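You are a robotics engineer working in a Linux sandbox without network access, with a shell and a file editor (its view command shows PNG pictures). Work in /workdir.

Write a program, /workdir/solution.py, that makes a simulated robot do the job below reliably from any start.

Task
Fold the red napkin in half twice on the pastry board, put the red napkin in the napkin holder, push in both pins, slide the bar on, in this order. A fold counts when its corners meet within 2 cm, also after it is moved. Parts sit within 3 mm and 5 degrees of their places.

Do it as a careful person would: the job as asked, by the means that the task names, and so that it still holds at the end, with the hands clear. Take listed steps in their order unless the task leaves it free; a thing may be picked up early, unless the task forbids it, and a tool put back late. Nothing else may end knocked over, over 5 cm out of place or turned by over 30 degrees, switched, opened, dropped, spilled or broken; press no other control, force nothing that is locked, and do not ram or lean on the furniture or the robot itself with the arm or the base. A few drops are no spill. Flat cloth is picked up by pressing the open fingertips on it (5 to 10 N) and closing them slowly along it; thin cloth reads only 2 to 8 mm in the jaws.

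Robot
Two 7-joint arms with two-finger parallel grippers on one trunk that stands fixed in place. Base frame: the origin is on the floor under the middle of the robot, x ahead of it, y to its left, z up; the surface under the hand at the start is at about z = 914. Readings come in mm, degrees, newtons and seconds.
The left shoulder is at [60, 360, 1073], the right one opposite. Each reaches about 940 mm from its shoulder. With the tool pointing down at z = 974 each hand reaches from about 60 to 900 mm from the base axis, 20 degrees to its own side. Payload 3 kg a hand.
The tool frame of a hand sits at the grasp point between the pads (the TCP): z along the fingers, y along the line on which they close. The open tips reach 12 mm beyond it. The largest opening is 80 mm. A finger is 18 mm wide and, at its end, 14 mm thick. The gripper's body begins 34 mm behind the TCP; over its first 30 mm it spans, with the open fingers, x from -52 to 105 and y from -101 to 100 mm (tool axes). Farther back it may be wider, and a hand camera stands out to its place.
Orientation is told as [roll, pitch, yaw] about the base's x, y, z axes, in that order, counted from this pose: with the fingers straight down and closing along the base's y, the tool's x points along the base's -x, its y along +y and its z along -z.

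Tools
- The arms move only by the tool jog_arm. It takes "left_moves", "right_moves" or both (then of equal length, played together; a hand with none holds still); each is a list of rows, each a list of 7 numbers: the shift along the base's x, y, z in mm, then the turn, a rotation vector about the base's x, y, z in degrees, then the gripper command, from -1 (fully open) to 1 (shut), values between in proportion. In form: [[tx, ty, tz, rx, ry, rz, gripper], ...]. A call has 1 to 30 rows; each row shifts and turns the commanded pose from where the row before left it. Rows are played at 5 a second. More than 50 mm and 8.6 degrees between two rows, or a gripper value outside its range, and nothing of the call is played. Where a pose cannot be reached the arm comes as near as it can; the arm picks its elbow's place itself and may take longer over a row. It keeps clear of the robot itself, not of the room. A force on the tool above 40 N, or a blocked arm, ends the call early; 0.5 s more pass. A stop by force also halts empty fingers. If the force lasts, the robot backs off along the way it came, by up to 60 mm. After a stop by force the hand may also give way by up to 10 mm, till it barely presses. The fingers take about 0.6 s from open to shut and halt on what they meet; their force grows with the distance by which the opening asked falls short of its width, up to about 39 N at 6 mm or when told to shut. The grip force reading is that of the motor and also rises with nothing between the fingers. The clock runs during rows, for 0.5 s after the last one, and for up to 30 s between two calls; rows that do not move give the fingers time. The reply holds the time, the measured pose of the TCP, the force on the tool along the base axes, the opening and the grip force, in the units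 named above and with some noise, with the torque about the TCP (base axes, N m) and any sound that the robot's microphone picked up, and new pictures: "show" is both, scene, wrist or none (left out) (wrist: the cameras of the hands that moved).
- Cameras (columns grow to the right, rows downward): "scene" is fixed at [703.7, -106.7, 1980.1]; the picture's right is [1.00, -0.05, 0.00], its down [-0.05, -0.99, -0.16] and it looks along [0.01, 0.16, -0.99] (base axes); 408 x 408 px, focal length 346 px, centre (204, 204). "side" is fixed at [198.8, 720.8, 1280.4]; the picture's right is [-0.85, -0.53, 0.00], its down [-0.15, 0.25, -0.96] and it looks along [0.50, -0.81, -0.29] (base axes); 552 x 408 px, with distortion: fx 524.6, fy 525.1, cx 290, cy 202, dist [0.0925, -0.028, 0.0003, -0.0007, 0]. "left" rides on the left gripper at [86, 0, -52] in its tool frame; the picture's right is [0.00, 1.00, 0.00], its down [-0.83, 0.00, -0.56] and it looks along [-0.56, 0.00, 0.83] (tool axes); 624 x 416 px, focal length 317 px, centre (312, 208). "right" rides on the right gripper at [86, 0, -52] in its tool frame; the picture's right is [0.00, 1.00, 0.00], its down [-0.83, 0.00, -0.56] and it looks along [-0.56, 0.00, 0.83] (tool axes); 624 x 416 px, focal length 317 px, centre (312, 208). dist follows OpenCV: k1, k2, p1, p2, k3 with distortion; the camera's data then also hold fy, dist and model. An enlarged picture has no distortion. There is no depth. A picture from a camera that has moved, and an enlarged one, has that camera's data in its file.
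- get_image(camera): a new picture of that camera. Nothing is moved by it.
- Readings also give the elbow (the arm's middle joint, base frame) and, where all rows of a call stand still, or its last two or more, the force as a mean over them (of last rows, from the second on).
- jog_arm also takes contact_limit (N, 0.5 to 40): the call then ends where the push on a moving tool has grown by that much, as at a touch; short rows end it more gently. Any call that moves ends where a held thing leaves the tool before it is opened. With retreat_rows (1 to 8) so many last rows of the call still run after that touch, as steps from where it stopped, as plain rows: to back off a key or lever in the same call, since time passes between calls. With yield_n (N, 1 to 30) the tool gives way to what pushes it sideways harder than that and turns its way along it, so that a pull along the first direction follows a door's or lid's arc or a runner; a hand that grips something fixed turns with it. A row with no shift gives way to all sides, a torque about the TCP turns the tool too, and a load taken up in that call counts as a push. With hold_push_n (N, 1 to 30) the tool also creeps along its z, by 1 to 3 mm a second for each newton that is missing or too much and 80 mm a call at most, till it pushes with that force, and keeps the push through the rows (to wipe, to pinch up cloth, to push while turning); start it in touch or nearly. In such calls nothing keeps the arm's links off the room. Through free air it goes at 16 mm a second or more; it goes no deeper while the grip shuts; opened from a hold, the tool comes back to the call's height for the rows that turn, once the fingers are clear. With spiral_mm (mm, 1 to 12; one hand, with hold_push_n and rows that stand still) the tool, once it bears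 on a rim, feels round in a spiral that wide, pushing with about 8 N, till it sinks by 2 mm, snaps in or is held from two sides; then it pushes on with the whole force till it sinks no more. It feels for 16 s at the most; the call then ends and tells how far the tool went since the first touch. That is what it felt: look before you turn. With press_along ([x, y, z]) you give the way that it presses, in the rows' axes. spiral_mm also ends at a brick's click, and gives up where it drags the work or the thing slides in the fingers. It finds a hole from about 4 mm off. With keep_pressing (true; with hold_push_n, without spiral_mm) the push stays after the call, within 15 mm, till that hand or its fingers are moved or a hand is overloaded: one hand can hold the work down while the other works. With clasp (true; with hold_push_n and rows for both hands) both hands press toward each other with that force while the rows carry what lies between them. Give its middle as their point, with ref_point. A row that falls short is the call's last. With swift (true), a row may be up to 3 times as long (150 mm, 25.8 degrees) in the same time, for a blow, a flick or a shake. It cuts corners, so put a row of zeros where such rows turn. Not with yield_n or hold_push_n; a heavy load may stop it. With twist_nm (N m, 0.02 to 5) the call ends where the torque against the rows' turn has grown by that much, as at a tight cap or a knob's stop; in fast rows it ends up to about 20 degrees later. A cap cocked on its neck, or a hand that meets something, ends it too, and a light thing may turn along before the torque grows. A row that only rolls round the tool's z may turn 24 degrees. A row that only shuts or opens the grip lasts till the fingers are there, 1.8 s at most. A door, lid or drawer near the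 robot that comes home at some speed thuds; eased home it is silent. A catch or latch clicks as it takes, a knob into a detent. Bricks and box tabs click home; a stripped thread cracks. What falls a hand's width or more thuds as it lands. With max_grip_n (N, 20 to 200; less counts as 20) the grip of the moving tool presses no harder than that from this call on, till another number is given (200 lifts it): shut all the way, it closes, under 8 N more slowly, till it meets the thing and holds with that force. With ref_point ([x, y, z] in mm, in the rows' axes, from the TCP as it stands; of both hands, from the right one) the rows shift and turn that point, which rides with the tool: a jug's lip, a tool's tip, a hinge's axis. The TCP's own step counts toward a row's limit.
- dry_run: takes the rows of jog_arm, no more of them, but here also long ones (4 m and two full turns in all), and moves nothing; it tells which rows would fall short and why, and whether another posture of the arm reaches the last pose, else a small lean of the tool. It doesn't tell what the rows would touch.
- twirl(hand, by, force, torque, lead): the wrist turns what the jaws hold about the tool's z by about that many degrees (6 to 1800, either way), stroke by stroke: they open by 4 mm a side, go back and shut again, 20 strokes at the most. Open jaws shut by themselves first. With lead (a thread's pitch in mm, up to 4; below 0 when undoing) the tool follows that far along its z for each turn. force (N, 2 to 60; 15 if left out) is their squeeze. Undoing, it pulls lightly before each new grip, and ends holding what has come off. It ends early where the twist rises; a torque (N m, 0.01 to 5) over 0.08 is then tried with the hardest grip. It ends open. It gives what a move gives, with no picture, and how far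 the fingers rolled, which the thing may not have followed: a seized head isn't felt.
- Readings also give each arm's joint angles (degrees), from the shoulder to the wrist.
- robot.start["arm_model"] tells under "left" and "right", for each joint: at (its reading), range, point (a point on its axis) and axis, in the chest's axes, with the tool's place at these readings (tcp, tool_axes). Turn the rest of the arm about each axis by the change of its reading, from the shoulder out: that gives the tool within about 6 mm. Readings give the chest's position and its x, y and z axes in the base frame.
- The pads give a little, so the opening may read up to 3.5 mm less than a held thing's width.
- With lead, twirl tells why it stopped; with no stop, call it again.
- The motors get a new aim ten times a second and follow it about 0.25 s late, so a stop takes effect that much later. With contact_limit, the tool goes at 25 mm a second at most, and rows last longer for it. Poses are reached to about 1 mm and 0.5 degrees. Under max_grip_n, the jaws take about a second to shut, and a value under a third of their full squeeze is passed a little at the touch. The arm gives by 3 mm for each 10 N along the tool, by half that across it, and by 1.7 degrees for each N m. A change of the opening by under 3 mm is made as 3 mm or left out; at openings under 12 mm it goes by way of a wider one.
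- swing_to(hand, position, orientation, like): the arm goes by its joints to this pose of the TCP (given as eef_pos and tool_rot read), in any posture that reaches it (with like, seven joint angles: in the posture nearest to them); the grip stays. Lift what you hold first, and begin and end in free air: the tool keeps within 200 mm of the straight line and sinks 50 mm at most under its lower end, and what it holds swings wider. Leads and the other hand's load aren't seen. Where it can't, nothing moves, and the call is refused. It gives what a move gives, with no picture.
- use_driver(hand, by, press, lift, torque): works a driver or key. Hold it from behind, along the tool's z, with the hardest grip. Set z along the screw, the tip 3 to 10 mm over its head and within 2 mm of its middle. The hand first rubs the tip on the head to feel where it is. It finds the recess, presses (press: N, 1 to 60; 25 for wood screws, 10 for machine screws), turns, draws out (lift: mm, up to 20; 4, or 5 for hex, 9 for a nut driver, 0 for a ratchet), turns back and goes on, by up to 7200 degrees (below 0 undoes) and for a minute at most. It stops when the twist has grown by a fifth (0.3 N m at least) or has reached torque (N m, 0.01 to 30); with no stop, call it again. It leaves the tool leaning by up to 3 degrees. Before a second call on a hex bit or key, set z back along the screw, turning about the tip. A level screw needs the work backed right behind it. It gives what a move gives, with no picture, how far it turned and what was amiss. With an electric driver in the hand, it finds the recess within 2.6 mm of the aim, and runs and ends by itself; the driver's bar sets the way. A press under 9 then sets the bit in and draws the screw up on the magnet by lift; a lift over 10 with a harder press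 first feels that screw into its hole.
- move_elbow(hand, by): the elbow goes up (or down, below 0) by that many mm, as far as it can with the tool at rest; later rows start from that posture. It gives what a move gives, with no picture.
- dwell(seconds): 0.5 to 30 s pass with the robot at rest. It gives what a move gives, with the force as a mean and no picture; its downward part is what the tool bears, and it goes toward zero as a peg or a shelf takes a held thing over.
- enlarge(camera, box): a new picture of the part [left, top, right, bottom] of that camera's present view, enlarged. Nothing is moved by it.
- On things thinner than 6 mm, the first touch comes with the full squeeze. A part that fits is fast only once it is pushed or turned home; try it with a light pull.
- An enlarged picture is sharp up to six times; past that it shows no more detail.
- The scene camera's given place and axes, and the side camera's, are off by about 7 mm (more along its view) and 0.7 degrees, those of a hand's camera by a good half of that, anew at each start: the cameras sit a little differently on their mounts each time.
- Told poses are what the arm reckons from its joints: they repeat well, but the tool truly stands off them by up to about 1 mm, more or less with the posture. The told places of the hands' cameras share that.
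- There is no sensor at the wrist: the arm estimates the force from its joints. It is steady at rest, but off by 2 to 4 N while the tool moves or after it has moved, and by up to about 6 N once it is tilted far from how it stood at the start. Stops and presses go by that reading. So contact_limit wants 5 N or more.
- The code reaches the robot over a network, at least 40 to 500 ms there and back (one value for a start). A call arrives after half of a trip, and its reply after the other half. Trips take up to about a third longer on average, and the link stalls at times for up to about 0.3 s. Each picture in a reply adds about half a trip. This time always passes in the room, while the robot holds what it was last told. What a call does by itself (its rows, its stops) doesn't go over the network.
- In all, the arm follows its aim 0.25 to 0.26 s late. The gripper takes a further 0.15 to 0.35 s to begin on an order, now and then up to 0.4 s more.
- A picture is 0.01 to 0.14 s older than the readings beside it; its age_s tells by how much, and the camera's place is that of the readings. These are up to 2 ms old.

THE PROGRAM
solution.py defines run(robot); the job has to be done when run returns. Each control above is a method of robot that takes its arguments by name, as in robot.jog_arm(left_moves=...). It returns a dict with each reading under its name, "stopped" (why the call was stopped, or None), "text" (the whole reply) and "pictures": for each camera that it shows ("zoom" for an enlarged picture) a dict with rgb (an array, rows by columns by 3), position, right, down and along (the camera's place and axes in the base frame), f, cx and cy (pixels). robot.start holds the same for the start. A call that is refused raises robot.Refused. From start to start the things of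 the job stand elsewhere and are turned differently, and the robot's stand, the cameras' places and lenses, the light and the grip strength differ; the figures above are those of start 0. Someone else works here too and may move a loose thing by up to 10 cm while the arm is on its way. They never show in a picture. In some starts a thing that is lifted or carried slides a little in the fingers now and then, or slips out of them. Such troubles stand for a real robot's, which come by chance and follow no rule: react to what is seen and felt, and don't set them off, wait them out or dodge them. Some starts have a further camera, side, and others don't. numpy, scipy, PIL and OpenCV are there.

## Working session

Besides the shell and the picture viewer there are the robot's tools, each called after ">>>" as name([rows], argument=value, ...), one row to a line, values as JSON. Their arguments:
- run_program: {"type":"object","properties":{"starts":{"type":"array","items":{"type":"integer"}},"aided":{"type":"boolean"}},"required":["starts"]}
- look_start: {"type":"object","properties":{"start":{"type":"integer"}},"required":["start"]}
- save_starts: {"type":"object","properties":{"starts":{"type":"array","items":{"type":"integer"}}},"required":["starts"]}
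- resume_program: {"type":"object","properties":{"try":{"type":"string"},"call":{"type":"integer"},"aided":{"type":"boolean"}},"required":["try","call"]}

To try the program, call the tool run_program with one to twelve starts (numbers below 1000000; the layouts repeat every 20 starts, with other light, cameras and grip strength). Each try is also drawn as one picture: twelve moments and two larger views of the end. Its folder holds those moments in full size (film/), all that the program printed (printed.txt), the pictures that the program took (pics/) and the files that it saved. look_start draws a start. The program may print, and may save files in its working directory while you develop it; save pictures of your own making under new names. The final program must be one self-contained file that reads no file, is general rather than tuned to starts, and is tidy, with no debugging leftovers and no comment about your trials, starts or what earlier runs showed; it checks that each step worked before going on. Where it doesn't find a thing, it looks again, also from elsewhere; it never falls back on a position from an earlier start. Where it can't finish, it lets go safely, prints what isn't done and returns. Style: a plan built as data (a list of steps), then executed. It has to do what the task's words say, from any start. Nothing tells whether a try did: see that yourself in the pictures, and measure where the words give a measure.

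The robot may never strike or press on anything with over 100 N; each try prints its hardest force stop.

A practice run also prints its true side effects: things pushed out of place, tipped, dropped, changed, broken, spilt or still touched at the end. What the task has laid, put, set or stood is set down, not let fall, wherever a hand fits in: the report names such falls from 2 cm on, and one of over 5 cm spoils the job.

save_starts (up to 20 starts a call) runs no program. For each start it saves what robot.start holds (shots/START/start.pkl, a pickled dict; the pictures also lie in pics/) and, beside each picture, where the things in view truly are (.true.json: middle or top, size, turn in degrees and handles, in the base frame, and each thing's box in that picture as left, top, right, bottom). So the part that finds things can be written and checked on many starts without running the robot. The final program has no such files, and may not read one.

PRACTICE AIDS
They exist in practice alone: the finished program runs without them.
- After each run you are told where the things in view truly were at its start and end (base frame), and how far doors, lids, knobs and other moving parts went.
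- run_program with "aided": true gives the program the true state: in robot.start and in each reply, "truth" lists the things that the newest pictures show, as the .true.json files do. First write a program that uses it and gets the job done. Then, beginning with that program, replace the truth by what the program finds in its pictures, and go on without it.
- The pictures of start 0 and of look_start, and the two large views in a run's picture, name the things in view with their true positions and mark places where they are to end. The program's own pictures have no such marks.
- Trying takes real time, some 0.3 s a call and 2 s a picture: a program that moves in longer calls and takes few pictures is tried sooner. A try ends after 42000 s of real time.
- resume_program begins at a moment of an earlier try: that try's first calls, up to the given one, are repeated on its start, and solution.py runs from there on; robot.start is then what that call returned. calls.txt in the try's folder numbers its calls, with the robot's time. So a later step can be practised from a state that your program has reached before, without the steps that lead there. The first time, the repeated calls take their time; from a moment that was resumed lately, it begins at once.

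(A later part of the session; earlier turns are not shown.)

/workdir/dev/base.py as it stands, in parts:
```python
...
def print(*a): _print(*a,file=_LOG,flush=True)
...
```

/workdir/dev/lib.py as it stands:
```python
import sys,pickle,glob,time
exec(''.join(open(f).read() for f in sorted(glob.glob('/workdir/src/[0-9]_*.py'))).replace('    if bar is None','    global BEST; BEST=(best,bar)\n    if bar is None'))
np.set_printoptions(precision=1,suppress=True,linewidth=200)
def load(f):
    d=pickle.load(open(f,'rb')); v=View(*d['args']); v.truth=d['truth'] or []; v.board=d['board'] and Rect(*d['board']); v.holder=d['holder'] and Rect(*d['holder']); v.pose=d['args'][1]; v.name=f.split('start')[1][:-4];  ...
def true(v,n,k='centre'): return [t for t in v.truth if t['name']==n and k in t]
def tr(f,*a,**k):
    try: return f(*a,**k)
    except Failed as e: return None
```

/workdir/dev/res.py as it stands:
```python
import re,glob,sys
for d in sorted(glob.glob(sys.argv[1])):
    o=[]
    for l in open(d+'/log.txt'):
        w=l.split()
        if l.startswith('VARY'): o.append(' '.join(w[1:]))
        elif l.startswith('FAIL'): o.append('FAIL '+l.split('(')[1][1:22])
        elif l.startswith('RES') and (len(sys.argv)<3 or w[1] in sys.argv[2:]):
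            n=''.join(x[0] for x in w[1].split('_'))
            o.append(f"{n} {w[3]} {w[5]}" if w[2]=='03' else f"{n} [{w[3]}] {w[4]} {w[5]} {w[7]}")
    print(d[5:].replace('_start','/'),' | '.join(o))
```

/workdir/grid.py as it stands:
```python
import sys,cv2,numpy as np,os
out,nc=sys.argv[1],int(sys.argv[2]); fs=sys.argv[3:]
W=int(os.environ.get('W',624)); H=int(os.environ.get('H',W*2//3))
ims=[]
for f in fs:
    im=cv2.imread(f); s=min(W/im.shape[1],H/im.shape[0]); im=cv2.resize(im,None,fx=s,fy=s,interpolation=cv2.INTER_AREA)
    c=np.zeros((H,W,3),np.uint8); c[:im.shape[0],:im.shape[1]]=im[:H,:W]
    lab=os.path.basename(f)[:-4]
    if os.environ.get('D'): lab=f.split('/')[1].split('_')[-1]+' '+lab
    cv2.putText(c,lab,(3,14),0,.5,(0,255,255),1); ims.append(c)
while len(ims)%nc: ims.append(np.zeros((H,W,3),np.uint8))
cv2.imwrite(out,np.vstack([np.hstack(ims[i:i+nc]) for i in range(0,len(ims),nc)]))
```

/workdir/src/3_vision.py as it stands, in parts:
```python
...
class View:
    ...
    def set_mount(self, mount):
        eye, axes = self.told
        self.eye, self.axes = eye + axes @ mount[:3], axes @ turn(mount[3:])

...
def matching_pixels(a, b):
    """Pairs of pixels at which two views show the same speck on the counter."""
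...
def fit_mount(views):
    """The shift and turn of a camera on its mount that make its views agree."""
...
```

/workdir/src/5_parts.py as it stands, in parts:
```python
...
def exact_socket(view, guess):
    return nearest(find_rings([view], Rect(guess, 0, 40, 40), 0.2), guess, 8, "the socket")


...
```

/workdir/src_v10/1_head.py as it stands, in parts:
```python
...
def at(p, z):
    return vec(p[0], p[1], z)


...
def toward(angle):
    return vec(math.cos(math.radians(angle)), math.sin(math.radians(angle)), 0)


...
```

>>> run_program(starts=[202,204,205,206,207,208,209,211,214,217,218,219], aided=true)

```text
start 202: the program ran to its end; ended at 368 s after 205 calls; force stops 0; side effects: none; picture: runs/074_start202/film.png
truly, at the start (base frame, mm): red napkin middle [750.0, 35.0, 927.0], its own corners [[593.0, 166.0, 915.0], [612.0, -114.0, 927.0], [908.0, -101.0, 927.0], [887.0, 192.0, 926.0]], 97% lying open; pastry board top [792.0, 6.0, 926.0], turned -91.0 degrees; napkin holder top [690.0, -300.0, 922.0], turned 0.0 degrees; weight bar middle [701.0, 310.0, 923.0], turned 5.0 degrees; brass pin middle [705.0, 397.0, 946.0], turned -71.0 degrees; brass pin middle [752.0, 413.0, 946.0], turned -71.0 degrees; bottle stopper middle [661.0, 253.0, 924.0], turned -174.0 degrees; napkin holder middle [690.0, -300.0, 927.0], turned 0.0 degrees; pastry board middle [792.0, 6.0, 920.0], turned -91.0 degrees; pin block middle [728.0, 405.0, 924.0], turned 19.0 degrees
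truly, at the end (base frame, mm): red napkin middle [690.0, -297.0, 924.0], its own corners [[759.0, -224.0, 925.0], [756.0, -226.0, 924.0], [761.0, -228.0, 923.0], [760.0, -223.0, 926.0]], 26% lying open; pastry board top [793.0, 6.0, 926.0], turned -90.0 degrees; napkin holder top [690.0, -300.0, 922.0], turned 0.0 degrees; weight bar middle [688.0, -298.0, 949.0], turned 0.0 degrees; brass pin middle [805.0, -299.0, 950.0], turned -75.0 degrees; brass pin middle [573.0, -300.0, 950.0], turned -75.0 degrees; napkin holder middle [690.0, -300.0, 927.0], turned 0.0 degrees; bottle stopper middle [661.0, 253.0, 924.0], turned -174.0 degrees; pin block middle [727.0, 405.0, 924.0], turned 19.0 degrees; cutlery drawer middle [736.0, -255.0, 786.0], slid to 0.0 (shut 0.0, open 380.0); towel drawer middle [737.0, 172.0, 787.0], slid to 0.0 (shut 0.0, open 380.0); wrap drawer middle [740.0, 527.0, 789.0], slid to 0.0 (shut 0.0, open 380.0); pastry board middle [793.0, 6.0, 920.0], turned -90.0 degrees; tea towel middle [960.0, 501.0, 917.0], its own corners [[793.0, 615.0, 915.0], [795.0, 611.0, 917.0], [802.0, 612.0, 918.0], [807.0, 612.0, 920.0]], 27% lying open
truly, parts that move: cutlery drawer slides from 0 (shut) to 380 (open) mm: 0 at the start, 0 to 0 on the way, 0 at the end; towel drawer slides from 0 (shut) to 380 (open) mm: 0 at the start, 0 to 0 on the way, 0 at the end; wrap drawer slides from 0 (shut) to 380 (open) mm: 0 at the start, 0 to 0 on the way, 0 at the end
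Done.

start 204: the program ran to its end; ended at 377 s after 262 calls; force stops 0; side effects: none; picture: runs/074_start204/film.png
truly, at the start (base frame, mm): red napkin middle [714.0, 8.0, 928.0], its own corners [[561.0, 148.0, 927.0], [568.0, -133.0, 927.0], [864.0, -136.0, 926.0], [859.0, 158.0, 927.0]], 98% lying open; pastry board top [716.0, 43.0, 926.0], turned -91.0 degrees; napkin holder top [690.0, -300.0, 922.0], turned 0.0 degrees; weight bar middle [689.0, 304.0, 923.0], turned 2.0 degrees; brass pin middle [613.0, 409.0, 946.0], turned -127.0 degrees; brass pin middle [654.0, 379.0, 946.0], turned -127.0 degrees; pastry board middle [716.0, 43.0, 920.0], turned -91.0 degrees; napkin holder middle [690.0, -300.0, 927.0], turned 0.0 degrees; bottle stopper middle [661.0, 253.0, 924.0], turned -174.0 degrees; pin block middle [634.0, 394.0, 924.0], turned -37.0 degrees; cutlery drawer middle [736.0, -255.0, 786.0], slid to 0.0 (shut 0.0, open 380.0)
truly, at the end (base frame, mm): red napkin middle [694.0, -308.0, 925.0], its own corners [[769.0, -240.0, 925.0], [765.0, -242.0, 924.0], [770.0, -247.0, 923.0], [769.0, -238.0, 926.0]], 26% lying open; pastry board top [716.0, 43.0, 926.0], turned -91.0 degrees; napkin holder top [690.0, -300.0, 922.0], turned 0.0 degrees; weight bar middle [689.0, -302.0, 949.0], turned 0.0 degrees; brass pin middle [574.0, -301.0, 950.0], turned 15.0 degrees; brass pin middle [806.0, -300.0, 950.0], turned -135.0 degrees; pin block middle [633.0, 394.0, 924.0], turned -37.0 degrees; napkin holder middle [690.0, -300.0, 927.0], turned 0.0 degrees; bottle stopper middle [661.0, 253.0, 924.0], turned -174.0 degrees; cutlery drawer middle [736.0, -255.0, 786.0], slid to 0.0 (shut 0.0, open 380.0); pastry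 board middle [716.0, 43.0, 920.0], turned -91.0 degrees; towel drawer middle [737.0, 172.0, 787.0], slid to 0.0 (shut 0.0, open 380.0); wrap drawer middle [740.0, 527.0, 789.0], slid to 0.0 (shut 0.0, open 380.0); tea towel middle [960.0, 501.0, 917.0], its own corners [[793.0, 615.0, 915.0], [795.0, 611.0, 917.0], [802.0, 612.0, 918.0], [807.0, 612.0, 920.0]], 27% lying open
truly, parts that move: cutlery drawer slides from 0 (shut) to 380 (open) mm: 0 at the start, 0 to 0 on the way, 0 at the end; towel drawer slides from 0 (shut) to 380 (open) mm: 0 at the start, 0 to 0 on the way, 0 at the end; wrap drawer slides from 0 (shut) to 380 (open) mm: 0 at the start, 0 to 0 on the way, 0 at the end
put in the near pin: stopped in row 5 (right hand): the held thing left the tool; the commanded pose is now the measured one
Done.

start 205: the program ran to its end; ended at 580 s after 338 calls; force stops 0; side effects: none; picture: runs/074_start205/film.png
truly, at the start (base frame, mm): red napkin middle [722.0, 29.0, 928.0], its own corners [[573.0, 173.0, 927.0], [573.0, -108.0, 927.0], [869.0, -118.0, 927.0], [871.0, 175.0, 927.0]], 96% lying open; pastry board top [730.0, 24.0, 926.0], turned -93.0 degrees; napkin holder top [690.0, -300.0, 922.0], turned 0.0 degrees; weight bar middle [722.0, 313.0, 923.0], turned 5.0 degrees; brass pin middle [602.0, 401.0, 946.0], turned -60.0 degrees; brass pin middle [645.0, 427.0, 946.0], turned -60.0 degrees; bottle stopper middle [661.0, 254.0, 924.0], turned -174.0 degrees; pin block middle [624.0, 414.0, 924.0], turned 30.0 degrees; napkin holder middle [690.0, -300.0, 927.0], turned 0.0 degrees
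truly, at the end (base frame, mm): red napkin middle [693.0, -299.0, 924.0], its own corners [[766.0, -228.0, 925.0], [763.0, -230.0, 924.0], [767.0, -232.0, 923.0], [765.0, -228.0, 926.0]], 25% lying open; pastry board top [730.0, 23.0, 926.0], turned -93.0 degrees; napkin holder top [690.0, -299.0, 922.0], turned 0.0 degrees; weight bar middle [689.0, -300.0, 949.0], turned 0.0 degrees; brass pin middle [806.0, -299.0, 950.0], turned -46.0 degrees; brass pin middle [574.0, -299.0, 950.0], turned 45.0 degrees; pin block middle [625.0, 414.0, 924.0], turned 30.0 degrees; napkin holder middle [690.0, -299.0, 927.0], turned 0.0 degrees; bottle stopper middle [661.0, 254.0, 924.0], turned -174.0 degrees; cutlery drawer middle [736.0, -255.0, 786.0], slid to 0.0 (shut 0.0, open 380.0); towel drawer middle [737.0, 172.0, 787.0], slid to 0.0 (shut 0.0, open 380.0); pastry board middle [730.0, 23.0, 920.0], turned -93.0 degrees; tea towel middle [960.0, 502.0, 917.0], its own corners [[793.0, 616.0, 915.0], [795.0, 611.0, 917.0], [802.0, 612.0, 918.0], [806.0, 612.0, 920.0]], 27% lying open
truly, parts that move: cutlery drawer slides from 0 (shut) to 380 (open) mm: 0 at the start, 0 to 0 on the way, 0 at the end; towel drawer slides from 0 (shut) to 380 (open) mm: 0 at the start, 0 to 0 on the way, 0 at the end; wrap drawer slides from 0 (shut) to 380 (open) mm: 0 at the start, 0 to 0 on the way, 0 at the end
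put in the far pin: stopped in row 4 (left hand): the held thing left the tool; the commanded pose is now the measured one
put in the near pin: stopped in row 4 (left hand): the held thing left the tool; the commanded pose is now the measured one
put in the near pin: stopped in row 6 (left hand): the held thing left the tool; the commanded pose is now the measured one
put in the near pin: stopped in row 5 (left hand): the held thing left the tool; the commanded pose is now the measured one
Done.

start 206: the program ran to its end; ended at 483 s after 306 calls; force stops 0; side effects: none; picture: runs/074_start206/film.png
truly, at the start (base frame, mm): red napkin middle [724.0, -9.0, 926.0], its own corners [[575.0, 132.0, 915.0], [579.0, -149.0, 915.0], [873.0, -154.0, 927.0], [870.0, 140.0, 927.0]], 97% lying open; pastry board top [807.0, -38.0, 926.0], turned -90.0 degrees; napkin holder top [690.0, -350.0, 922.0], turned 0.0 degrees; weight bar middle [669.0, 257.0, 923.0], turned 4.0 degrees; brass pin middle [705.0, 327.0, 946.0], turned -57.0 degrees; brass pin middle [747.0, 354.0, 946.0], turned -57.0 degrees; bottle stopper middle [661.0, 203.0, 924.0], turned -174.0 degrees; pin block middle [726.0, 341.0, 924.0], turned 33.0 degrees; napkin holder middle [690.0, -350.0, 927.0], turned 0.0 degrees
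truly, at the end (base frame, mm): red napkin middle [691.0, -350.0, 924.0], its own corners [[761.0, -278.0, 925.0], [758.0, -279.0, 924.0], [762.0, -281.0, 923.0], [762.0, -277.0, 926.0]], 25% lying open; pastry board top [807.0, -38.0, 926.0], turned -90.0 degrees; napkin holder top [690.0, -350.0, 922.0], turned 0.0 degrees; weight bar middle [691.0, -351.0, 949.0], turned 0.0 degrees; brass pin middle [806.0, -350.0, 950.0], turned -57.0 degrees; brass pin middle [574.0, -350.0, 950.0], turned 15.0 degrees; napkin holder middle [690.0, -350.0, 927.0], turned 0.0 degrees; pin block middle [726.0, 341.0, 924.0], turned 34.0 degrees; bottle stopper middle [661.0, 203.0, 924.0], turned -174.0 degrees; cutlery drawer middle [736.0, -305.0, 786.0], slid to 0.0 (shut 0.0, open 380.0); wrap drawer middle [740.0, 477.0, 789.0], slid to 0.0 (shut 0.0, open 380.0); towel drawer middle [737.0, 122.0, 787.0], slid to 0.0 (shut 0.0, open 380.0); pastry board middle [807.0, -38.0, 920.0], turned -90.0 degrees; tea towel middle [960.0, 451.0, 917.0], its own corners [[793.0, 565.0, 915.0], [795.0, 561.0, 917.0], [802.0, 562.0, 918.0], [807.0, 562.0, 920.0]], 27% lying open
truly, parts that move: cutlery drawer slides from 0 (shut) to 380 (open) mm: 0 at the start, 0 to 0 on the way, 0 at the end; towel drawer slides from 0 (shut) to 380 (open) mm: 0 at the start, 0 to 0 on the way, 0 at the end; wrap drawer slides from 0 (shut) to 380 (open) mm: 0 at the start, 0 to 0 on the way, 0 at the end
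put in the near pin: stopped in row 5 (right hand): the held thing left the tool; the commanded pose is now the measured one
slide the bar on: stopped in row 7 (right hand): the held thing left the tool; the commanded pose is now the measured one
Done.

start 207: the program ran to its end; ended at 301 s after 219 calls; force stops 0; side effects: none; picture: runs/074_start207/film.png
truly, at the start (base frame, mm): red napkin middle [752.0, -31.0, 927.0], its own corners [[602.0, 110.0, 920.0], [606.0, -171.0, 927.0], [902.0, -176.0, 927.0], [898.0, 118.0, 927.0]], 98% lying open; pastry board top [784.0, -22.0, 926.0], turned -93.0 degrees; napkin holder top [690.0, -350.0, 922.0], turned 0.0 degrees; weight bar middle [572.0, 313.0, 923.0], turned 88.0 degrees; brass pin middle [673.0, 274.0, 946.0], turned -74.0 degrees; brass pin middle [721.0, 288.0, 946.0], turned -74.0 degrees; napkin holder middle [690.0, -350.0, 927.0], turned 0.0 degrees; bottle stopper middle [661.0, 203.0, 924.0], turned -174.0 degrees; pin block middle [697.0, 281.0, 924.0], turned 16.0 degrees; pastry board middle [784.0, -22.0, 920.0], turned -93.0 degrees; cutlery drawer middle [736.0, -305.0, 786.0], slid to 0.0 (shut 0.0, open 380.0)
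truly, at the end (base frame, mm): red napkin middle [692.0, -350.0, 924.0], its own corners [[763.0, -279.0, 925.0], [760.0, -280.0, 924.0], [765.0, -282.0, 923.0], [763.0, -278.0, 926.0]], 25% lying open; pastry board top [783.0, -28.0, 926.0], turned -93.0 degrees; napkin holder top [690.0, -350.0, 922.0], turned 0.0 degrees; weight bar middle [690.0, -350.0, 949.0], turned -180.0 degrees; brass pin middle [806.0, -351.0, 950.0], turned -75.0 degrees; brass pin middle [574.0, -350.0, 950.0], turned -75.0 degrees; napkin holder middle [690.0, -350.0, 927.0], turned 0.0 degrees; pin block middle [698.0, 281.0, 924.0], turned 16.0 degrees; bottle stopper middle [661.0, 203.0, 924.0], turned -174.0 degrees; cutlery drawer middle [736.0, -305.0, 786.0], slid to 0.0 (shut 0.0, open 380.0); wrap drawer middle [740.0, 477.0, 789.0], slid to 0.0 (shut 0.0, open 380.0); pastry board middle [783.0, -28.0, 920.0], turned -93.0 degrees; towel drawer middle [737.0, 122.0, 787.0], slid to 0.0 (shut 0.0, open 380.0); tea towel middle [960.0, 451.0, 917.0], its own corners [[793.0, 565.0, 915.0], [795.0, 561.0, 917.0], [802.0, 562.0, 918.0], [807.0, 562.0, 920.0]], 27% lying open
truly, parts that move: cutlery drawer slides from 0 (shut) to 380 (open) mm: 0 at the start, 0 to 0 on the way, 0 at the end; towel drawer slides from 0 (shut) to 380 (open) mm: 0 at the start, 0 to 0 on the way, 0 at the end; wrap drawer slides from 0 (shut) to 380 (open) mm: 0 at the start, 0 to 0 on the way, 0 at the end
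Done.

start 208: the program ran to its end; ended at 979 s after 674 calls; force stops 0; side effects: none; picture: runs/074_start208/film.png
truly, at the start (base frame, mm): red napkin middle [757.0, 6.0, 927.0], its own corners [[610.0, 152.0, 927.0], [606.0, -129.0, 924.0], [901.0, -144.0, 927.0], [908.0, 149.0, 927.0]], 98% lying open; pastry board top [794.0, 11.0, 926.0], turned -88.0 degrees; napkin holder top [690.0, -300.0, 922.0], turned 0.0 degrees; weight bar middle [708.0, 317.0, 923.0], turned 4.0 degrees; brass pin middle [576.0, 423.0, 946.0], turned -117.0 degrees; brass pin middle [621.0, 401.0, 946.0], turned -117.0 degrees; pin block middle [598.0, 412.0, 924.0], turned -27.0 degrees; bottle stopper middle [661.0, 253.0, 924.0], turned -174.0 degrees; napkin holder middle [690.0, -300.0, 927.0], turned 0.0 degrees; pastry board middle [794.0, 11.0, 920.0], turned -88.0 degrees
truly, at the end (base frame, mm): red napkin middle [692.0, -296.0, 924.0], its own corners [[758.0, -219.0, 925.0], [755.0, -221.0, 924.0], [759.0, -223.0, 923.0], [759.0, -219.0, 926.0]], 26% lying open; pastry board top [794.0, 9.0, 926.0], turned -88.0 degrees; napkin holder top [691.0, -297.0, 922.0], turned 1.0 degrees; weight bar middle [691.0, -296.0, 949.0], turned 1.0 degrees; brass pin middle [575.0, -300.0, 950.0], turned -108.0 degrees; brass pin middle [807.0, -294.0, 950.0], turned -44.0 degrees; pin block middle [598.0, 412.0, 924.0], turned -27.0 degrees; napkin holder middle [691.0, -297.0, 927.0], turned 1.0 degrees; bottle stopper middle [661.0, 253.0, 924.0], turned -174.0 degrees; cutlery drawer middle [736.0, -255.0, 786.0], slid to 0.0 (shut 0.0, open 380.0); towel drawer middle [737.0, 172.0, 787.0], slid to 0.0 (shut 0.0, open 380.0); wrap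 drawer middle [740.0, 527.0, 789.0], slid to 0.0 (shut 0.0, open 380.0); pastry board middle [794.0, 9.0, 920.0], turned -88.0 degrees; tea towel middle [960.0, 501.0, 917.0], its own corners [[793.0, 615.0, 915.0], [795.0, 611.0, 917.0], [802.0, 612.0, 918.0], [807.0, 612.0, 920.0]], 27% lying open
truly, parts that move: cutlery drawer slides from 0 (shut) to 380 (open) mm: 0 at the start, 0 to 0 on the way, 0 at the end; towel drawer slides from 0 (shut) to 380 (open) mm: 0 at the start, 0 to 0 on the way, 0 at the end; wrap drawer slides from 0 (shut) to 380 (open) mm: 0 at the start, 0 to 0 on the way, 0 at the end
put in the far pin: stopped in row 3 (right hand): the held thing left the tool; the commanded pose is now the measured one
put in the far pin: stopped in row 11 (right hand): the held thing left the tool; the commanded pose is now the measured one
put in the far pin: the fingers do not get down to the pin
put in the far pin: the fingers do not get down to the pin
put in the far pin: the fingers do not get down to the pin
put in the far pin: stopped in row 5 (left hand): the held thing left the tool; the commanded pose is now the measured one
put in the far pin: the part is not in the left hand
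put in the far pin: stopped in row 6 (left hand): the held thing left the tool; the commanded pose is now the measured one
put in the far pin: stopped in row 6 (right hand): the held thing left the tool; the commanded pose is now the measured one
put in the far pin: stopped in row 1 (right hand): the held thing left the tool; the commanded pose is now the measured one
Done.

start 209: the program ran to its end; ended at 355 s after 203 calls; force stops 0; side effects: none; picture: runs/074_start209/film.png
truly, at the start (base frame, mm): red napkin middle [746.0, 9.0, 928.0], its own corners [[603.0, 159.0, 927.0], [591.0, -122.0, 927.0], [887.0, -144.0, 927.0], [901.0, 149.0, 926.0]], 98% lying open; pastry board top [714.0, 13.0, 926.0], turned -91.0 degrees; napkin holder top [690.0, -300.0, 922.0], turned 0.0 degrees; weight bar middle [822.0, 307.0, 923.0], turned 4.0 degrees; brass pin middle [677.0, 406.0, 946.0], turned -117.0 degrees; brass pin middle [722.0, 383.0, 946.0], turned -117.0 degrees; bottle stopper middle [661.0, 253.0, 924.0], turned -174.0 degrees; pastry board middle [714.0, 13.0, 920.0], turned -91.0 degrees; napkin holder middle [690.0, -300.0, 927.0], turned 0.0 degrees; pin block middle [699.0, 394.0, 924.0], turned -27.0 degrees
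truly, at the end (base frame, mm): red napkin middle [693.0, -303.0, 924.0], its own corners [[765.0, -232.0, 925.0], [760.0, -233.0, 924.0], [767.0, -238.0, 923.0], [765.0, -231.0, 926.0]], 26% lying open; pastry board top [714.0, 13.0, 926.0], turned -91.0 degrees; napkin holder top [690.0, -300.0, 922.0], turned 0.0 degrees; weight bar middle [688.0, -301.0, 949.0], turned 0.0 degrees; brass pin middle [573.0, -300.0, 950.0], turned -115.0 degrees; brass pin middle [805.0, -300.0, 950.0], turned -115.0 degrees; napkin holder middle [690.0, -300.0, 927.0], turned 0.0 degrees; bottle stopper middle [661.0, 253.0, 924.0], turned -174.0 degrees; pin block middle [699.0, 394.0, 924.0], turned -27.0 degrees; cutlery drawer middle [736.0, -255.0, 786.0], slid to 0.0 (shut 0.0, open 380.0); towel drawer middle [737.0, 172.0, 787.0], slid to 0.0 (shut 0.0, open 380.0); pastry board middle [714.0, 13.0, 920.0], turned -91.0 degrees; tea towel middle [960.0, 501.0, 917.0], its own corners [[793.0, 615.0, 915.0], [795.0, 611.0, 917.0], [802.0, 612.0, 918.0], [807.0, 612.0, 920.0]], 27% lying open
truly, parts that move: cutlery drawer slides from 0 (shut) to 380 (open) mm: 0 at the start, 0 to 0 on the way, 0 at the end; towel drawer slides from 0 (shut) to 380 (open) mm: 0 at the start, 0 to 0 on the way, 0 at the end; wrap drawer slides from 0 (shut) to 380 (open) mm: 0 at the start, 0 to 0 on the way, 0 at the end
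Done.

start 211: the program ran to its end; ended at 299 s after 212 calls; force stops 0; side effects: none; picture: runs/074_start211/film.png
truly, at the start (base frame, mm): red napkin middle [728.0, 9.0, 928.0], its own corners [[563.0, 133.0, 927.0], [597.0, -145.0, 927.0], [892.0, -119.0, 927.0], [858.0, 172.0, 927.0]], 98% lying open; pastry board top [736.0, 26.0, 926.0], turned -88.0 degrees; napkin holder top [690.0, -300.0, 922.0], turned 0.0 degrees; weight bar middle [727.0, 319.0, 923.0], turned 6.0 degrees; brass pin middle [599.0, 405.0, 946.0], turned -109.0 degrees; brass pin middle [646.0, 389.0, 946.0], turned -109.0 degrees; napkin holder middle [690.0, -300.0, 927.0], turned 0.0 degrees; pastry board middle [736.0, 26.0, 920.0], turned -88.0 degrees; pin block middle [623.0, 397.0, 924.0], turned -19.0 degrees; bottle stopper middle [661.0, 254.0, 924.0], turned -174.0 degrees; cutlery drawer middle [736.0, -255.0, 786.0], slid to 0.0 (shut 0.0, open 380.0)
truly, at the end (base frame, mm): red napkin middle [693.0, -303.0, 924.0], its own corners [[765.0, -232.0, 925.0], [762.0, -233.0, 924.0], [766.0, -235.0, 923.0], [764.0, -231.0, 926.0]], 26% lying open; pastry board top [735.0, 23.0, 926.0], turned -88.0 degrees; napkin holder top [690.0, -300.0, 922.0], turned 0.0 degrees; weight bar middle [689.0, -301.0, 949.0], turned 0.0 degrees; brass pin middle [574.0, -300.0, 950.0], turned -105.0 degrees; brass pin middle [806.0, -300.0, 950.0], turned -105.0 degrees; pin block middle [624.0, 397.0, 924.0], turned -19.0 degrees; napkin holder middle [690.0, -300.0, 927.0], turned 0.0 degrees; bottle stopper middle [661.0, 254.0, 924.0], turned -174.0 degrees; cutlery drawer middle [736.0, -255.0, 786.0], slid to 0.0 (shut 0.0, open 380.0);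 towel drawer middle [737.0, 172.0, 787.0], slid to 0.0 (shut 0.0, open 380.0); pastry board middle [735.0, 23.0, 920.0], turned -88.0 degrees; wrap drawer middle [740.0, 527.0, 789.0], slid to 0.0 (shut 0.0, open 380.0); tea towel middle [960.0, 502.0, 917.0], its own corners [[793.0, 616.0, 915.0], [795.0, 611.0, 917.0], [802.0, 612.0, 918.0], [806.0, 612.0, 920.0]], 27% lying open
truly, parts that move: cutlery drawer slides from 0 (shut) to 380 (open) mm: 0 at the start, 0 to 0 on the way, 0 at the end; towel drawer slides from 0 (shut) to 380 (open) mm: 0 at the start, 0 to 0 on the way, 0 at the end; wrap drawer slides from 0 (shut) to 380 (open) mm: 0 at the start, 0 to 0 on the way, 0 at the end
Done.

start 214: the program ran to its end; ended at 374 s after 205 calls; force stops 0; side effects: none; picture: runs/074_start214/film.png
truly, at the start (base frame, mm): red napkin middle [747.0, -16.0, 926.0], its own corners [[592.0, 119.0, 915.0], [615.0, -165.0, 915.0], [903.0, -152.0, 927.0], [886.0, 140.0, 927.0]], 96% lying open; pastry board top [817.0, -31.0, 926.0], turned -89.0 degrees; napkin holder top [690.0, -350.0, 922.0], turned 0.0 degrees; weight bar middle [666.0, 273.0, 923.0], turned 1.0 degrees; brass pin middle [682.0, 367.0, 946.0], turned -108.0 degrees; brass pin middle [730.0, 351.0, 946.0], turned -108.0 degrees; bottle stopper middle [661.0, 203.0, 924.0], turned -174.0 degrees; pin block middle [706.0, 359.0, 924.0], turned -18.0 degrees; napkin holder middle [690.0, -350.0, 927.0], turned 0.0 degrees; pastry board middle [817.0, -31.0, 920.0], turned -89.0 degrees; towel drawer middle [737.0, 122.0, 787.0], slid to 0.0 (shut 0.0, open 380.0)
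truly, at the end (base frame, mm): red napkin middle [692.0, -351.0, 924.0], its own corners [[763.0, -279.0, 925.0], [759.0, -280.0, 924.0], [764.0, -284.0, 923.0], [764.0, -280.0, 926.0]], 26% lying open; pastry board top [817.0, -32.0, 926.0], turned -89.0 degrees; napkin holder top [690.0, -350.0, 922.0], turned 0.0 degrees; weight bar middle [690.0, -352.0, 949.0], turned 0.0 degrees; brass pin middle [574.0, -351.0, 950.0], turned -105.0 degrees; brass pin middle [806.0, -350.0, 950.0], turned -105.0 degrees; napkin holder middle [690.0, -350.0, 927.0], turned 0.0 degrees; pin block middle [706.0, 359.0, 924.0], turned -18.0 degrees; bottle stopper middle [661.0, 203.0, 924.0], turned -174.0 degrees; cutlery drawer middle [736.0, -305.0, 786.0], slid to 0.0 (shut 0.0, open 380.0); wrap drawer middle [740.0, 477.0, 789.0], slid to 0.0 (shut 0.0, open 380.0); towel drawer middle [737.0, 122.0, 787.0], slid to 0.0 (shut 0.0, open 380.0); pastry board middle [817.0, -32.0, 920.0], turned -89.0 degrees; tea towel middle [960.0, 451.0, 917.0], its own corners [[793.0, 565.0, 915.0], [795.0, 561.0, 917.0], [802.0, 562.0, 918.0], [807.0, 562.0, 920.0]], 27% lying open
truly, parts that move: towel drawer slides from 0 (shut) to 380 (open) mm: 0 at the start, 0 to 0 on the way, 0 at the end; cutlery drawer slides from 0 (shut) to 380 (open) mm: 0 at the start, 0 to 0 on the way, 0 at the end; wrap drawer slides from 0 (shut) to 380 (open) mm: 0 at the start, 0 to 0 on the way, 0 at the end
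Done.

start 217: the program ran to its end; ended at 780 s after 487 calls; force stops 1, the hardest at 40 N; side effects: none; picture: runs/074_start217/film.png
truly, at the start (base frame, mm): red napkin middle [758.0, 42.0, 927.0], its own corners [[606.0, 182.0, 927.0], [612.0, -99.0, 927.0], [908.0, -103.0, 927.0], [904.0, 191.0, 927.0]], 98% lying open; pastry board top [742.0, 14.0, 926.0], turned -91.0 degrees; napkin holder top [690.0, -300.0, 922.0], turned 0.0 degrees; weight bar middle [728.0, 302.0, 923.0], turned 1.0 degrees; brass pin middle [608.0, 382.0, 946.0], turned -66.0 degrees; brass pin middle [654.0, 402.0, 946.0], turned -66.0 degrees; pin block middle [631.0, 392.0, 924.0], turned 24.0 degrees; bottle stopper middle [661.0, 253.0, 924.0], turned -174.0 degrees; napkin holder middle [690.0, -300.0, 927.0], turned 0.0 degrees; pastry board middle [742.0, 14.0, 920.0], turned -91.0 degrees
truly, at the end (base frame, mm): red napkin middle [692.0, -301.0, 924.0], its own corners [[763.0, -229.0, 925.0], [761.0, -231.0, 924.0], [764.0, -232.0, 923.0], [763.0, -229.0, 926.0]], 26% lying open; pastry board top [742.0, 14.0, 926.0], turned -91.0 degrees; napkin holder top [690.0, -300.0, 922.0], turned 0.0 degrees; weight bar middle [688.0, -299.0, 949.0], turned 0.0 degrees; brass pin middle [805.0, -300.0, 950.0], turned -75.0 degrees; brass pin middle [573.0, -300.0, 950.0], turned 45.0 degrees; pin block middle [630.0, 393.0, 924.0], turned 24.0 degrees; napkin holder middle [690.0, -300.0, 927.0], turned 0.0 degrees; bottle stopper middle [661.0, 253.0, 924.0], turned -174.0 degrees; cutlery drawer middle [736.0, -255.0, 786.0], slid to 0.0 (shut 0.0, open 380.0); towel drawer middle [737.0, 172.0, 787.0], slid to 0.0 (shut 0.0, open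 380.0); pastry board middle [742.0, 14.0, 920.0], turned -91.0 degrees; tea towel middle [960.0, 501.0, 917.0], its own corners [[793.0, 615.0, 915.0], [795.0, 611.0, 917.0], [802.0, 612.0, 918.0], [807.0, 612.0, 920.0]], 27% lying open
truly, parts that move: cutlery drawer slides from 0 (shut) to 380 (open) mm: 0 at the start, 0 to 0 on the way, 0 at the end; towel drawer slides from 0 (shut) to 380 (open) mm: 0 at the start, 0 to 0 on the way, 0 at the end; wrap drawer slides from 0 (shut) to 380 (open) mm: 0 at the start, 0 to 0 on the way, 0 at the end
put in the near pin: stopped in row 4 (left hand): the held thing left the tool; the commanded pose is now the measured one
put in the near pin: stopped in row 10 (right hand): the held thing left the tool; the commanded pose is now the measured one
put in the near pin: stopped in row 1 (right hand): the force on the tool passed its limit at 40 N (the readings are from after the stop); the commanded pose is now the measured one
put in the near pin: stopped in row 2 (left hand): the held thing left the tool; the commanded pose is now the measured one
slide the bar on: stopped in row 12 (left hand): the held thing left the tool; the commanded pose is now the measured one
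slide the bar on: the bar does not slide down the pins
slide the bar on: the bar is not in view
Done.

start 218: the program ran to its end; ended at 440 s after 275 calls; force stops 0; side effects: none; picture: runs/074_start218/film.png
truly, at the start (base frame, mm): red napkin middle [742.0, 34.0, 928.0], its own corners [[587.0, 171.0, 927.0], [599.0, -110.0, 927.0], [895.0, -107.0, 927.0], [885.0, 186.0, 927.0]], 98% lying open; pastry board top [775.0, 18.0, 926.0], turned -87.0 degrees; napkin holder top [690.0, -300.0, 922.0], turned 0.0 degrees; weight bar middle [697.0, 303.0, 923.0], turned -2.0 degrees; brass pin middle [636.0, 379.0, 946.0], turned -85.0 degrees; brass pin middle [686.0, 383.0, 946.0], turned -85.0 degrees; napkin holder middle [690.0, -300.0, 927.0], turned 0.0 degrees; bottle stopper middle [661.0, 253.0, 924.0], turned -174.0 degrees; pin block middle [661.0, 381.0, 924.0], turned 5.0 degrees; pastry board middle [775.0, 18.0, 920.0], turned -87.0 degrees; cutlery drawer middle [736.0, -255.0, 786.0], slid to 0.0 (shut 0.0, open 380.0)
truly, at the end (base frame, mm): red napkin middle [691.0, -300.0, 924.0], its own corners [[761.0, -228.0, 925.0], [758.0, -228.0, 924.0], [763.0, -232.0, 923.0], [761.0, -227.0, 926.0]], 25% lying open; pastry board top [775.0, 18.0, 926.0], turned -87.0 degrees; napkin holder top [690.0, -300.0, 922.0], turned 0.0 degrees; weight bar middle [690.0, -301.0, 949.0], turned 0.0 degrees; brass pin middle [806.0, -301.0, 950.0], turned -15.0 degrees; brass pin middle [574.0, -300.0, 950.0], turned -76.0 degrees; pin block middle [664.0, 381.0, 924.0], turned 5.0 degrees; napkin holder middle [690.0, -300.0, 927.0], turned 0.0 degrees; bottle stopper middle [661.0, 253.0, 924.0], turned -174.0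 degrees; cutlery drawer middle [736.0, -255.0, 786.0], slid to 0.0 (shut 0.0, open 380.0); pastry board middle [775.0, 18.0, 920.0], turned -87.0 degrees; tea towel middle [960.0, 501.0, 917.0], its own corners [[793.0, 615.0, 915.0], [795.0, 611.0, 917.0], [802.0, 612.0, 918.0], [807.0, 612.0, 920.0]], 27% lying open
truly, parts that move: cutlery drawer slides from 0 (shut) to 380 (open) mm: 0 at the start, 0 to 0 on the way, 0 at the end; towel drawer slides from 0 (shut) to 380 (open) mm: 0 at the start, 0 to 0 on the way, 0 at the end; wrap drawer slides from 0 (shut) to 380 (open) mm: 0 at the start, 0 to 0 on the way, 0 at the end
put in the far pin: stopped in row 13 (left hand): the held thing left the tool; the commanded pose is now the measured one
slide the bar on: stopped in row 2 (right hand): the held thing left the tool; the commanded pose is now the measured one
Done.

start 219: the program ran to its end; ended at 789 s after 449 calls; force stops 0; side effects: none; picture: runs/074_start219/film.png
truly, at the start (base frame, mm): red napkin middle [737.0, 0.0, 928.0], its own corners [[582.0, 137.0, 927.0], [593.0, -143.0, 927.0], [890.0, -142.0, 927.0], [880.0, 152.0, 927.0]], 98% lying open; pastry board top [768.0, 18.0, 926.0], turned -88.0 degrees; napkin holder top [690.0, -300.0, 922.0], turned 0.0 degrees; weight bar middle [676.0, 331.0, 923.0], turned -1.0 degrees; brass pin middle [695.0, 401.0, 946.0], turned -91.0 degrees; brass pin middle [745.0, 399.0, 946.0], turned -91.0 degrees; bottle stopper middle [661.0, 253.0, 924.0], turned -174.0 degrees; napkin holder middle [690.0, -300.0, 927.0], turned 0.0 degrees; pin block middle [720.0, 400.0, 924.0], turned -1.0 degrees; pastry board middle [768.0, 18.0, 920.0], turned -88.0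 degrees; cutlery drawer middle [736.0, -255.0, 786.0], slid to 0.0 (shut 0.0, open 380.0); towel drawer middle [737.0, 172.0, 787.0], slid to 0.0 (shut 0.0, open 380.0)
truly, at the end (base frame, mm): red napkin middle [696.0, -294.0, 924.0], its own corners [[765.0, -221.0, 925.0], [764.0, -223.0, 924.0], [768.0, -225.0, 923.0], [765.0, -220.0, 926.0]], 27% lying open; pastry board top [768.0, 18.0, 926.0], turned -88.0 degrees; napkin holder top [693.0, -298.0, 922.0], turned 0.0 degrees; weight bar middle [693.0, -298.0, 949.0], turned 0.0 degrees; brass pin middle [809.0, -298.0, 950.0], turned -105.0 degrees; brass pin middle [578.0, -297.0, 950.0], turned -75.0 degrees; napkin holder middle [693.0, -298.0, 927.0], turned 0.0 degrees; bottle stopper middle [661.0, 253.0, 924.0], turned -174.0 degrees; pin block middle [717.0, 400.0, 924.0], turned -1.0 degrees; cutlery drawer middle [736.0, -255.0, 786.0], slid to 0.0 (shut 0.0, open 380.0); towel drawer middle [737.0, 172.0, 787.0], slid to 0.0 (shut 0.0, open 380.0); wrap drawer middle [740.0, 527.0, 789.0], slid to 0.0 (shut 0.0, open 380.0); pastry board middle [768.0, 18.0, 920.0], turned -88.0 degrees; tea towel middle [960.0, 501.0, 917.0], its own corners [[793.0, 615.0, 915.0], [795.0, 611.0, 917.0], [802.0, 612.0, 918.0], [807.0, 612.0, 920.0]], 27% lying open
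truly, parts that move: cutlery drawer slides from 0 (shut) to 380 (open) mm: 0 at the start, 0 to 0 on the way, 0 at the end; towel drawer slides from 0 (shut) to 380 (open) mm: 0 at the start, 0 to 0 on the way, 0 at the end; wrap drawer slides from 0 (shut) to 380 (open) mm: 0 at the start, 0 to 0 on the way, 0 at the end
slide the bar on: the bar does not slide down the pins
slide the bar on: the bar does not slide down the pins
slide the bar on: the bar does not slide down the pins
slide the bar on: the bar has been moved
slide the bar on: the bar has been moved
Done.
```

```bash
cd /workdir && python3 dev/res.py 'runs/074*' fold_again carry_napkin | cut -c1-80; sed -n '/STEP slide the bar/,$p' runs/074_start219/log.txt | grep "T weight\|bar_on_board\|exact_socket\|FAIL\|same_end\|find_bar\|T napkin h\|went since" | cut -c1-110
```

```text
074/202 fa [8] -4,5,2 -7,3,1 -3,5,3 | cn [6] -2,4,2 -5,2,1 -1,5,3
074/204 fa [8] -2,5,2 -6,5,1 -2,6,3 | cn [10] -1,7,2 -5,5,1 -1,9,3 | FAIL stoppe
074/205 fa [6] -1,4,2 -4,3,1 -2,5,3 | cn [5] -1,4,2 -4,2,1 -2,4,3 | FAIL stopped
074/206 fa [6] -1,4,2 -4,2,1 -1,5,3 | cn [5] -1,3,2 -4,2,1 -1,4,3 | FAIL stopped
074/207 fa [7] -2,4,2 -6,4,1 -3,6,3 | cn [5] -2,3,2 -5,2,1 -2,4,3
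074/208 fa [7] -3,3,2 -7,2,1 -2,4,3 | cn [6] -1,3,2 -6,2,1 -1,3,3 | FAIL stopped
074/209 fa [9] -2,6,2 -7,5,1 -2,7,3 | cn [8] -2,5,2 -7,4,1 -2,6,3
074/211 fa [5] -2,3,2 -4,3,1 -2,4,3 | cn [5] -1,3,2 -4,2,1 -2,4,3
074/214 fa [8] -3,6,2 -7,4,1 -2,5,3 | cn [6] -1,5,2 -5,4,1 0,4,3
074/217 fa [5] -1,3,2 -3,2,1 -1,4,3 | cn [5] -1,4,2 -3,2,1 -1,4,3 | FAIL stopped
074/218 fa [8] -4,4,2 -7,3,1 -5,6,3 | cn [7] -2,4,2 -6,4,1 -2,6,3 | FAIL stopped
074/219 fa [7] -3,4,2 -4,2,1 -3,5,3 | cn [7] -3,4,2 -4,2,1 -3,5,3 | FAIL the bar
    = find_bar [675.3,331.6 yaw -1.5 254x22]
    = find_bar [675.1,331.5 yaw -1.8 254x22]
      T weight bar 635,296,923 y0.0 t0; 
    = find_bar [634.1,296.4 yaw -0.5 254x22]
    = find_bar [634.1,295.9 yaw -0.5 254x22]
      T weight bar 660,17,935 y-88.0 t0; 
    = find_bar [662.4,18 yaw -87.3 254x22]
    = bar_on_board [664.1,18.4 yaw -87.6 253x22]
    = same_end 1.0
      T weight bar 689,-339,997 y-89.0 t0; 
    = exact_socket [573.0, -298.0, 940.0]
    = exact_socket [804.8, -295.0, 940.0]
   >> the right tool went since the first touch: [0.3, -0.1, -1.8]
FAIL slide_bar_on Failed('the bar does not slide down the pins') 
      T napkin holder 693,-298,922 y0.0
      T weight bar 660,16,935 y-88.0 t0; 
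    ? find_bar FAILED the bar is not in view
    = find_bar [655.8,20.4 yaw -87.0 254x22]
    = find_bar [662.9,18 yaw -87.5 254x22]
      T weight bar 660,14,935 y-88.0 t0; 
    = find_bar [662.9,16 yaw -87.5 254x22]
    = bar_on_board [664.8,15.7 yaw -87.8 254x22]
      T weight bar 661,14,935 y-88.0 t0; 
    = same_end 1.0
      T weight bar 689,-338,997 y-89.0 t0; 
    = exact_socket [574.7, -293.6, 940.0]
    = exact_socket [806.1, -293.0, 940.0]
   >> the right tool went since the first touch: [-0.8, 0.1, 0.0]
FAIL slide_bar_on Failed('the bar does not slide down the pins') 
      T napkin holder 692,-298,922 y0.0
      T weight bar 660,15,935 y-87.0 t0; 
    ? find_bar FAILED the bar is not in view
    = find_bar [655.8,19.2 yaw -86.0 254x22]
    = find_bar [662.3,17 yaw -86.8 254x22]
      T weight bar 660,14,935 y-88.0 t0; 
    = find_bar [662.9,16 yaw -87.5 254x22]
    = bar_on_board [664.3,16.2 yaw -87.7 254x22]
    = same_end 1.0
      T weight bar 690,-336,997 y-90.0 t0; 
    = exact_socket [574.3, -293.0, 940.0]
    = exact_socket [806.5, -292.4, 940.0]
   >> the right tool went since the first touch: [-0.8, 0.1, 0.0]
FAIL slide_bar_on Failed('the bar does not slide down the pins') 
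      T weight bar 659,15,935 y-87.0 t0; 
    ? find_bar FAILED the bar is not in view
    = find_bar [655.8,19.2 yaw -86.0 254x22]
    = find_bar [662.2,17 yaw -86.3 254x22]
      T weight bar 660,14,935 y-88.0 t0; 
    = find_bar [663.4,15.5 yaw -87.5 254x22]
    = bar_on_board [664.5,15.3 yaw -87.8 253x22]
FAIL grip_bar Failed('the bar has been moved') 
    ? find_board FAILED the pastry board is not in full view
    ? find_bar FAILED the bar is not in view
    = find_bar [656.3,18.3 yaw -86.8 254x22]
    = find_bar [663.4,16.5 yaw -87.5 254x22]
      T weight bar 659,13,935 y-88.0 t0; 
    = find_bar [661.9,15 yaw -87.5 254x22]
    = bar_on_board [663.9,15.3 yaw -87.8 253x22]
FAIL grip_bar Failed('the bar has been moved') 
    ? find_bar FAILED the bar is not in view
    = find_bar [655.8,18.3 yaw -87.0 254x22]
    = find_bar [662.9,15.5 yaw -87.3 254x22]
      T weight bar 659,14,935 y-88.0 t0; 
    = find_bar [662.4,16 yaw -87.3 254x22]
    = bar_on_board [663.9,16.6 yaw -87.6 254x22]
    = same_end 1.0
      T weight bar 691,-335,997 y-90.0 t0; 
    = exact_socket [574.5, -293.0, 940.0]
    = exact_socket [806.7, -292.4, 940.0]
   >> the right tool went since the first touch: [-0.8, -4.9, -38.1]
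      T napkin holder 693,-298,922 y0.0
      T weight bar 693,-298,949 y0.0 t0; 
```

```bash
cd /workdir && cat > dev/c1.py <<'EOF'
exec(open('/workdir/dev/lib.py').read())
from multiprocessing import Pool
def sock_err(d,mount):
    E=[]
    for f in sorted(glob.glob(d+'/v*look_for_holder_r.pkl'))[:1]+sorted(glob.glob(d+'/v*slide_bar_on_r.pkl'))[-1:]:
        v=load(f); v.set_mount(mount); h=true(v,'napkin holder','top')
        if not h: E.append([np.nan]*2); continue
        c=np.array(h[0]['top'],float)
        try: s=[exact_socket(v,at(c+e*116*toward(h[0]['yaw']),940)) for e in (-1,1)]
        except Failed: E.append([np.nan]*2); continue
        E.append(((s[0]+s[1])/2-c)[:2])
    return np.ravel(E)
def one(d):
    fs=sorted(glob.glob(d+'/v*calibrate_r.pkl'))
    if len(fs)!=4 or not glob.glob(d+'/v*look_for_holder_r.pkl'): return
    vs=[load(f) for f in fs]
    n=[len(matching_pixels(a,b)) for a,b in itertools.combinations(vs,2)]
    m=fit_mount(vs)
    return d,n,m,sock_err(d,m)
if __name__=='__main__':
    ds=sorted(glob.glob('runs/06[58]*')+glob.glob('runs/074*')+glob.glob('runs/05[1-6]*'))
    with Pool(8) as P: R=[x for x in P.map(one,ds) if x]
    R.sort(key=lambda r:-abs(r[3][1]))
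    for d,n,m,e in R[:14]+R[-3:]: print(d[5:],n,m,e)
    print(len(R),np.nanstd([r[3][:2] for r in R],0),np.nanmean([r[3][:2] for r in R],0))
EOF
time python3 dev/c1.py; R=runs/074_start219; D=1 W=500 python3 grid.py v/g.png 2 $R/v*calibrate_r.png
```

```text
074_start219 [87, 70, 35, 78, 60, 58] [-7.8  0.6 -6.5  0.8  1.  -0.9] [-3.3  4.4 -1.4  5.3]
065_start152 [86, 134, 17, 75, 50, 42] [-2.  -0.4  9.2  0.4  0.1 -0.6] [-1.7  2.3 -1.3  1.5]
065_start42 [87, 160, 28, 71, 42, 42] [ 0.8 -2.5 -3.6 -0.2 -0.1 -0.1] [-1.  -2.1 -0.8 -2.4]
068_start152 [78, 133, 14, 75, 48, 41] [-1.6 -0.5  8.5  0.4 -0.  -0.4] [-1.6  2.1 -1.3  0.8]
074_start202 [88, 89, 25, 75, 43, 40] [-2.  -3.9  3.8  0.6  0.8 -0.7] [-1.2  2.1  0.5  1.6]
068_start202 [84, 98, 26, 68, 40, 40] [-1.3 -4.2  2.6  0.6  0.6 -0.4] [-0.9  2. ]
052_start116 [78, 164, 35, 72, 68, 60] [ 3.1 -0.4  2.7  0.1  0.2  0. ] [-0.4 -1.7]
068_start201 [81, 188, 81, 79, 64, 74] [ 0.1  3.1 -5.8 -0.3 -0.6 -0.1] [-1.1 -1.7 -1.  -2.1]
074_start204 [97, 185, 37, 73, 49, 68] [-1.5  3.2  7.4  0.2  0.1 -0.5] [ 0.7 -1.7  0.4 -3.3]
052_start111 [88, 170, 54, 77, 64, 60] [-1.9 -0.7  2.9 -0.  -0.3  0. ] [ 0.3 -1.6]
068_start200 [84, 181, 29, 62, 42, 58] [ 4.   0.3  3.7  0.2  0.3 -0.2] [-0.3 -1.6 -0.2 -2.2]
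068_start42 [84, 162, 23, 62, 43, 43] [ 0.9 -2.4 -3.8 -0.2 -0.1 -0.1] [-0.7 -1.6 -0.6 -1.7]
052_start125 [93, 166, 8, 77, 56, 48] [-2.3 -2.3 -0.7  0.2  0.2 -0.1] [-0.1  1.6]
074_start217 [77, 106, 8, 66, 33, 38] [-3.4 -3.2 -2.5  0.6  0.9 -0.4] [-0.9  1.6 -0.1  1. ]
068_start204 [96, 201, 34, 70, 49, 58] [-1.6  4.7  5.2  0.2  0.2 -0.4] [ 0.   0.1  0.3 -1.1]
052_start105 [91, 173, 24, 70, 49, 47] [-4.5 -0.5 -0.8 -0.1  0.3 -0.2] [-0.4 -0. ]
074_start208 [91, 160, 22, 64, 46, 50] [-6.8 -1.8  9.5 -0.1  0.3 -0.4] [-0.9 -0.  -1.  -1.2]
47 [0.9 1.3] [-0.6  0. ]
real	1m17.088s
user	2m11.834s
sys	0m15.722s
```

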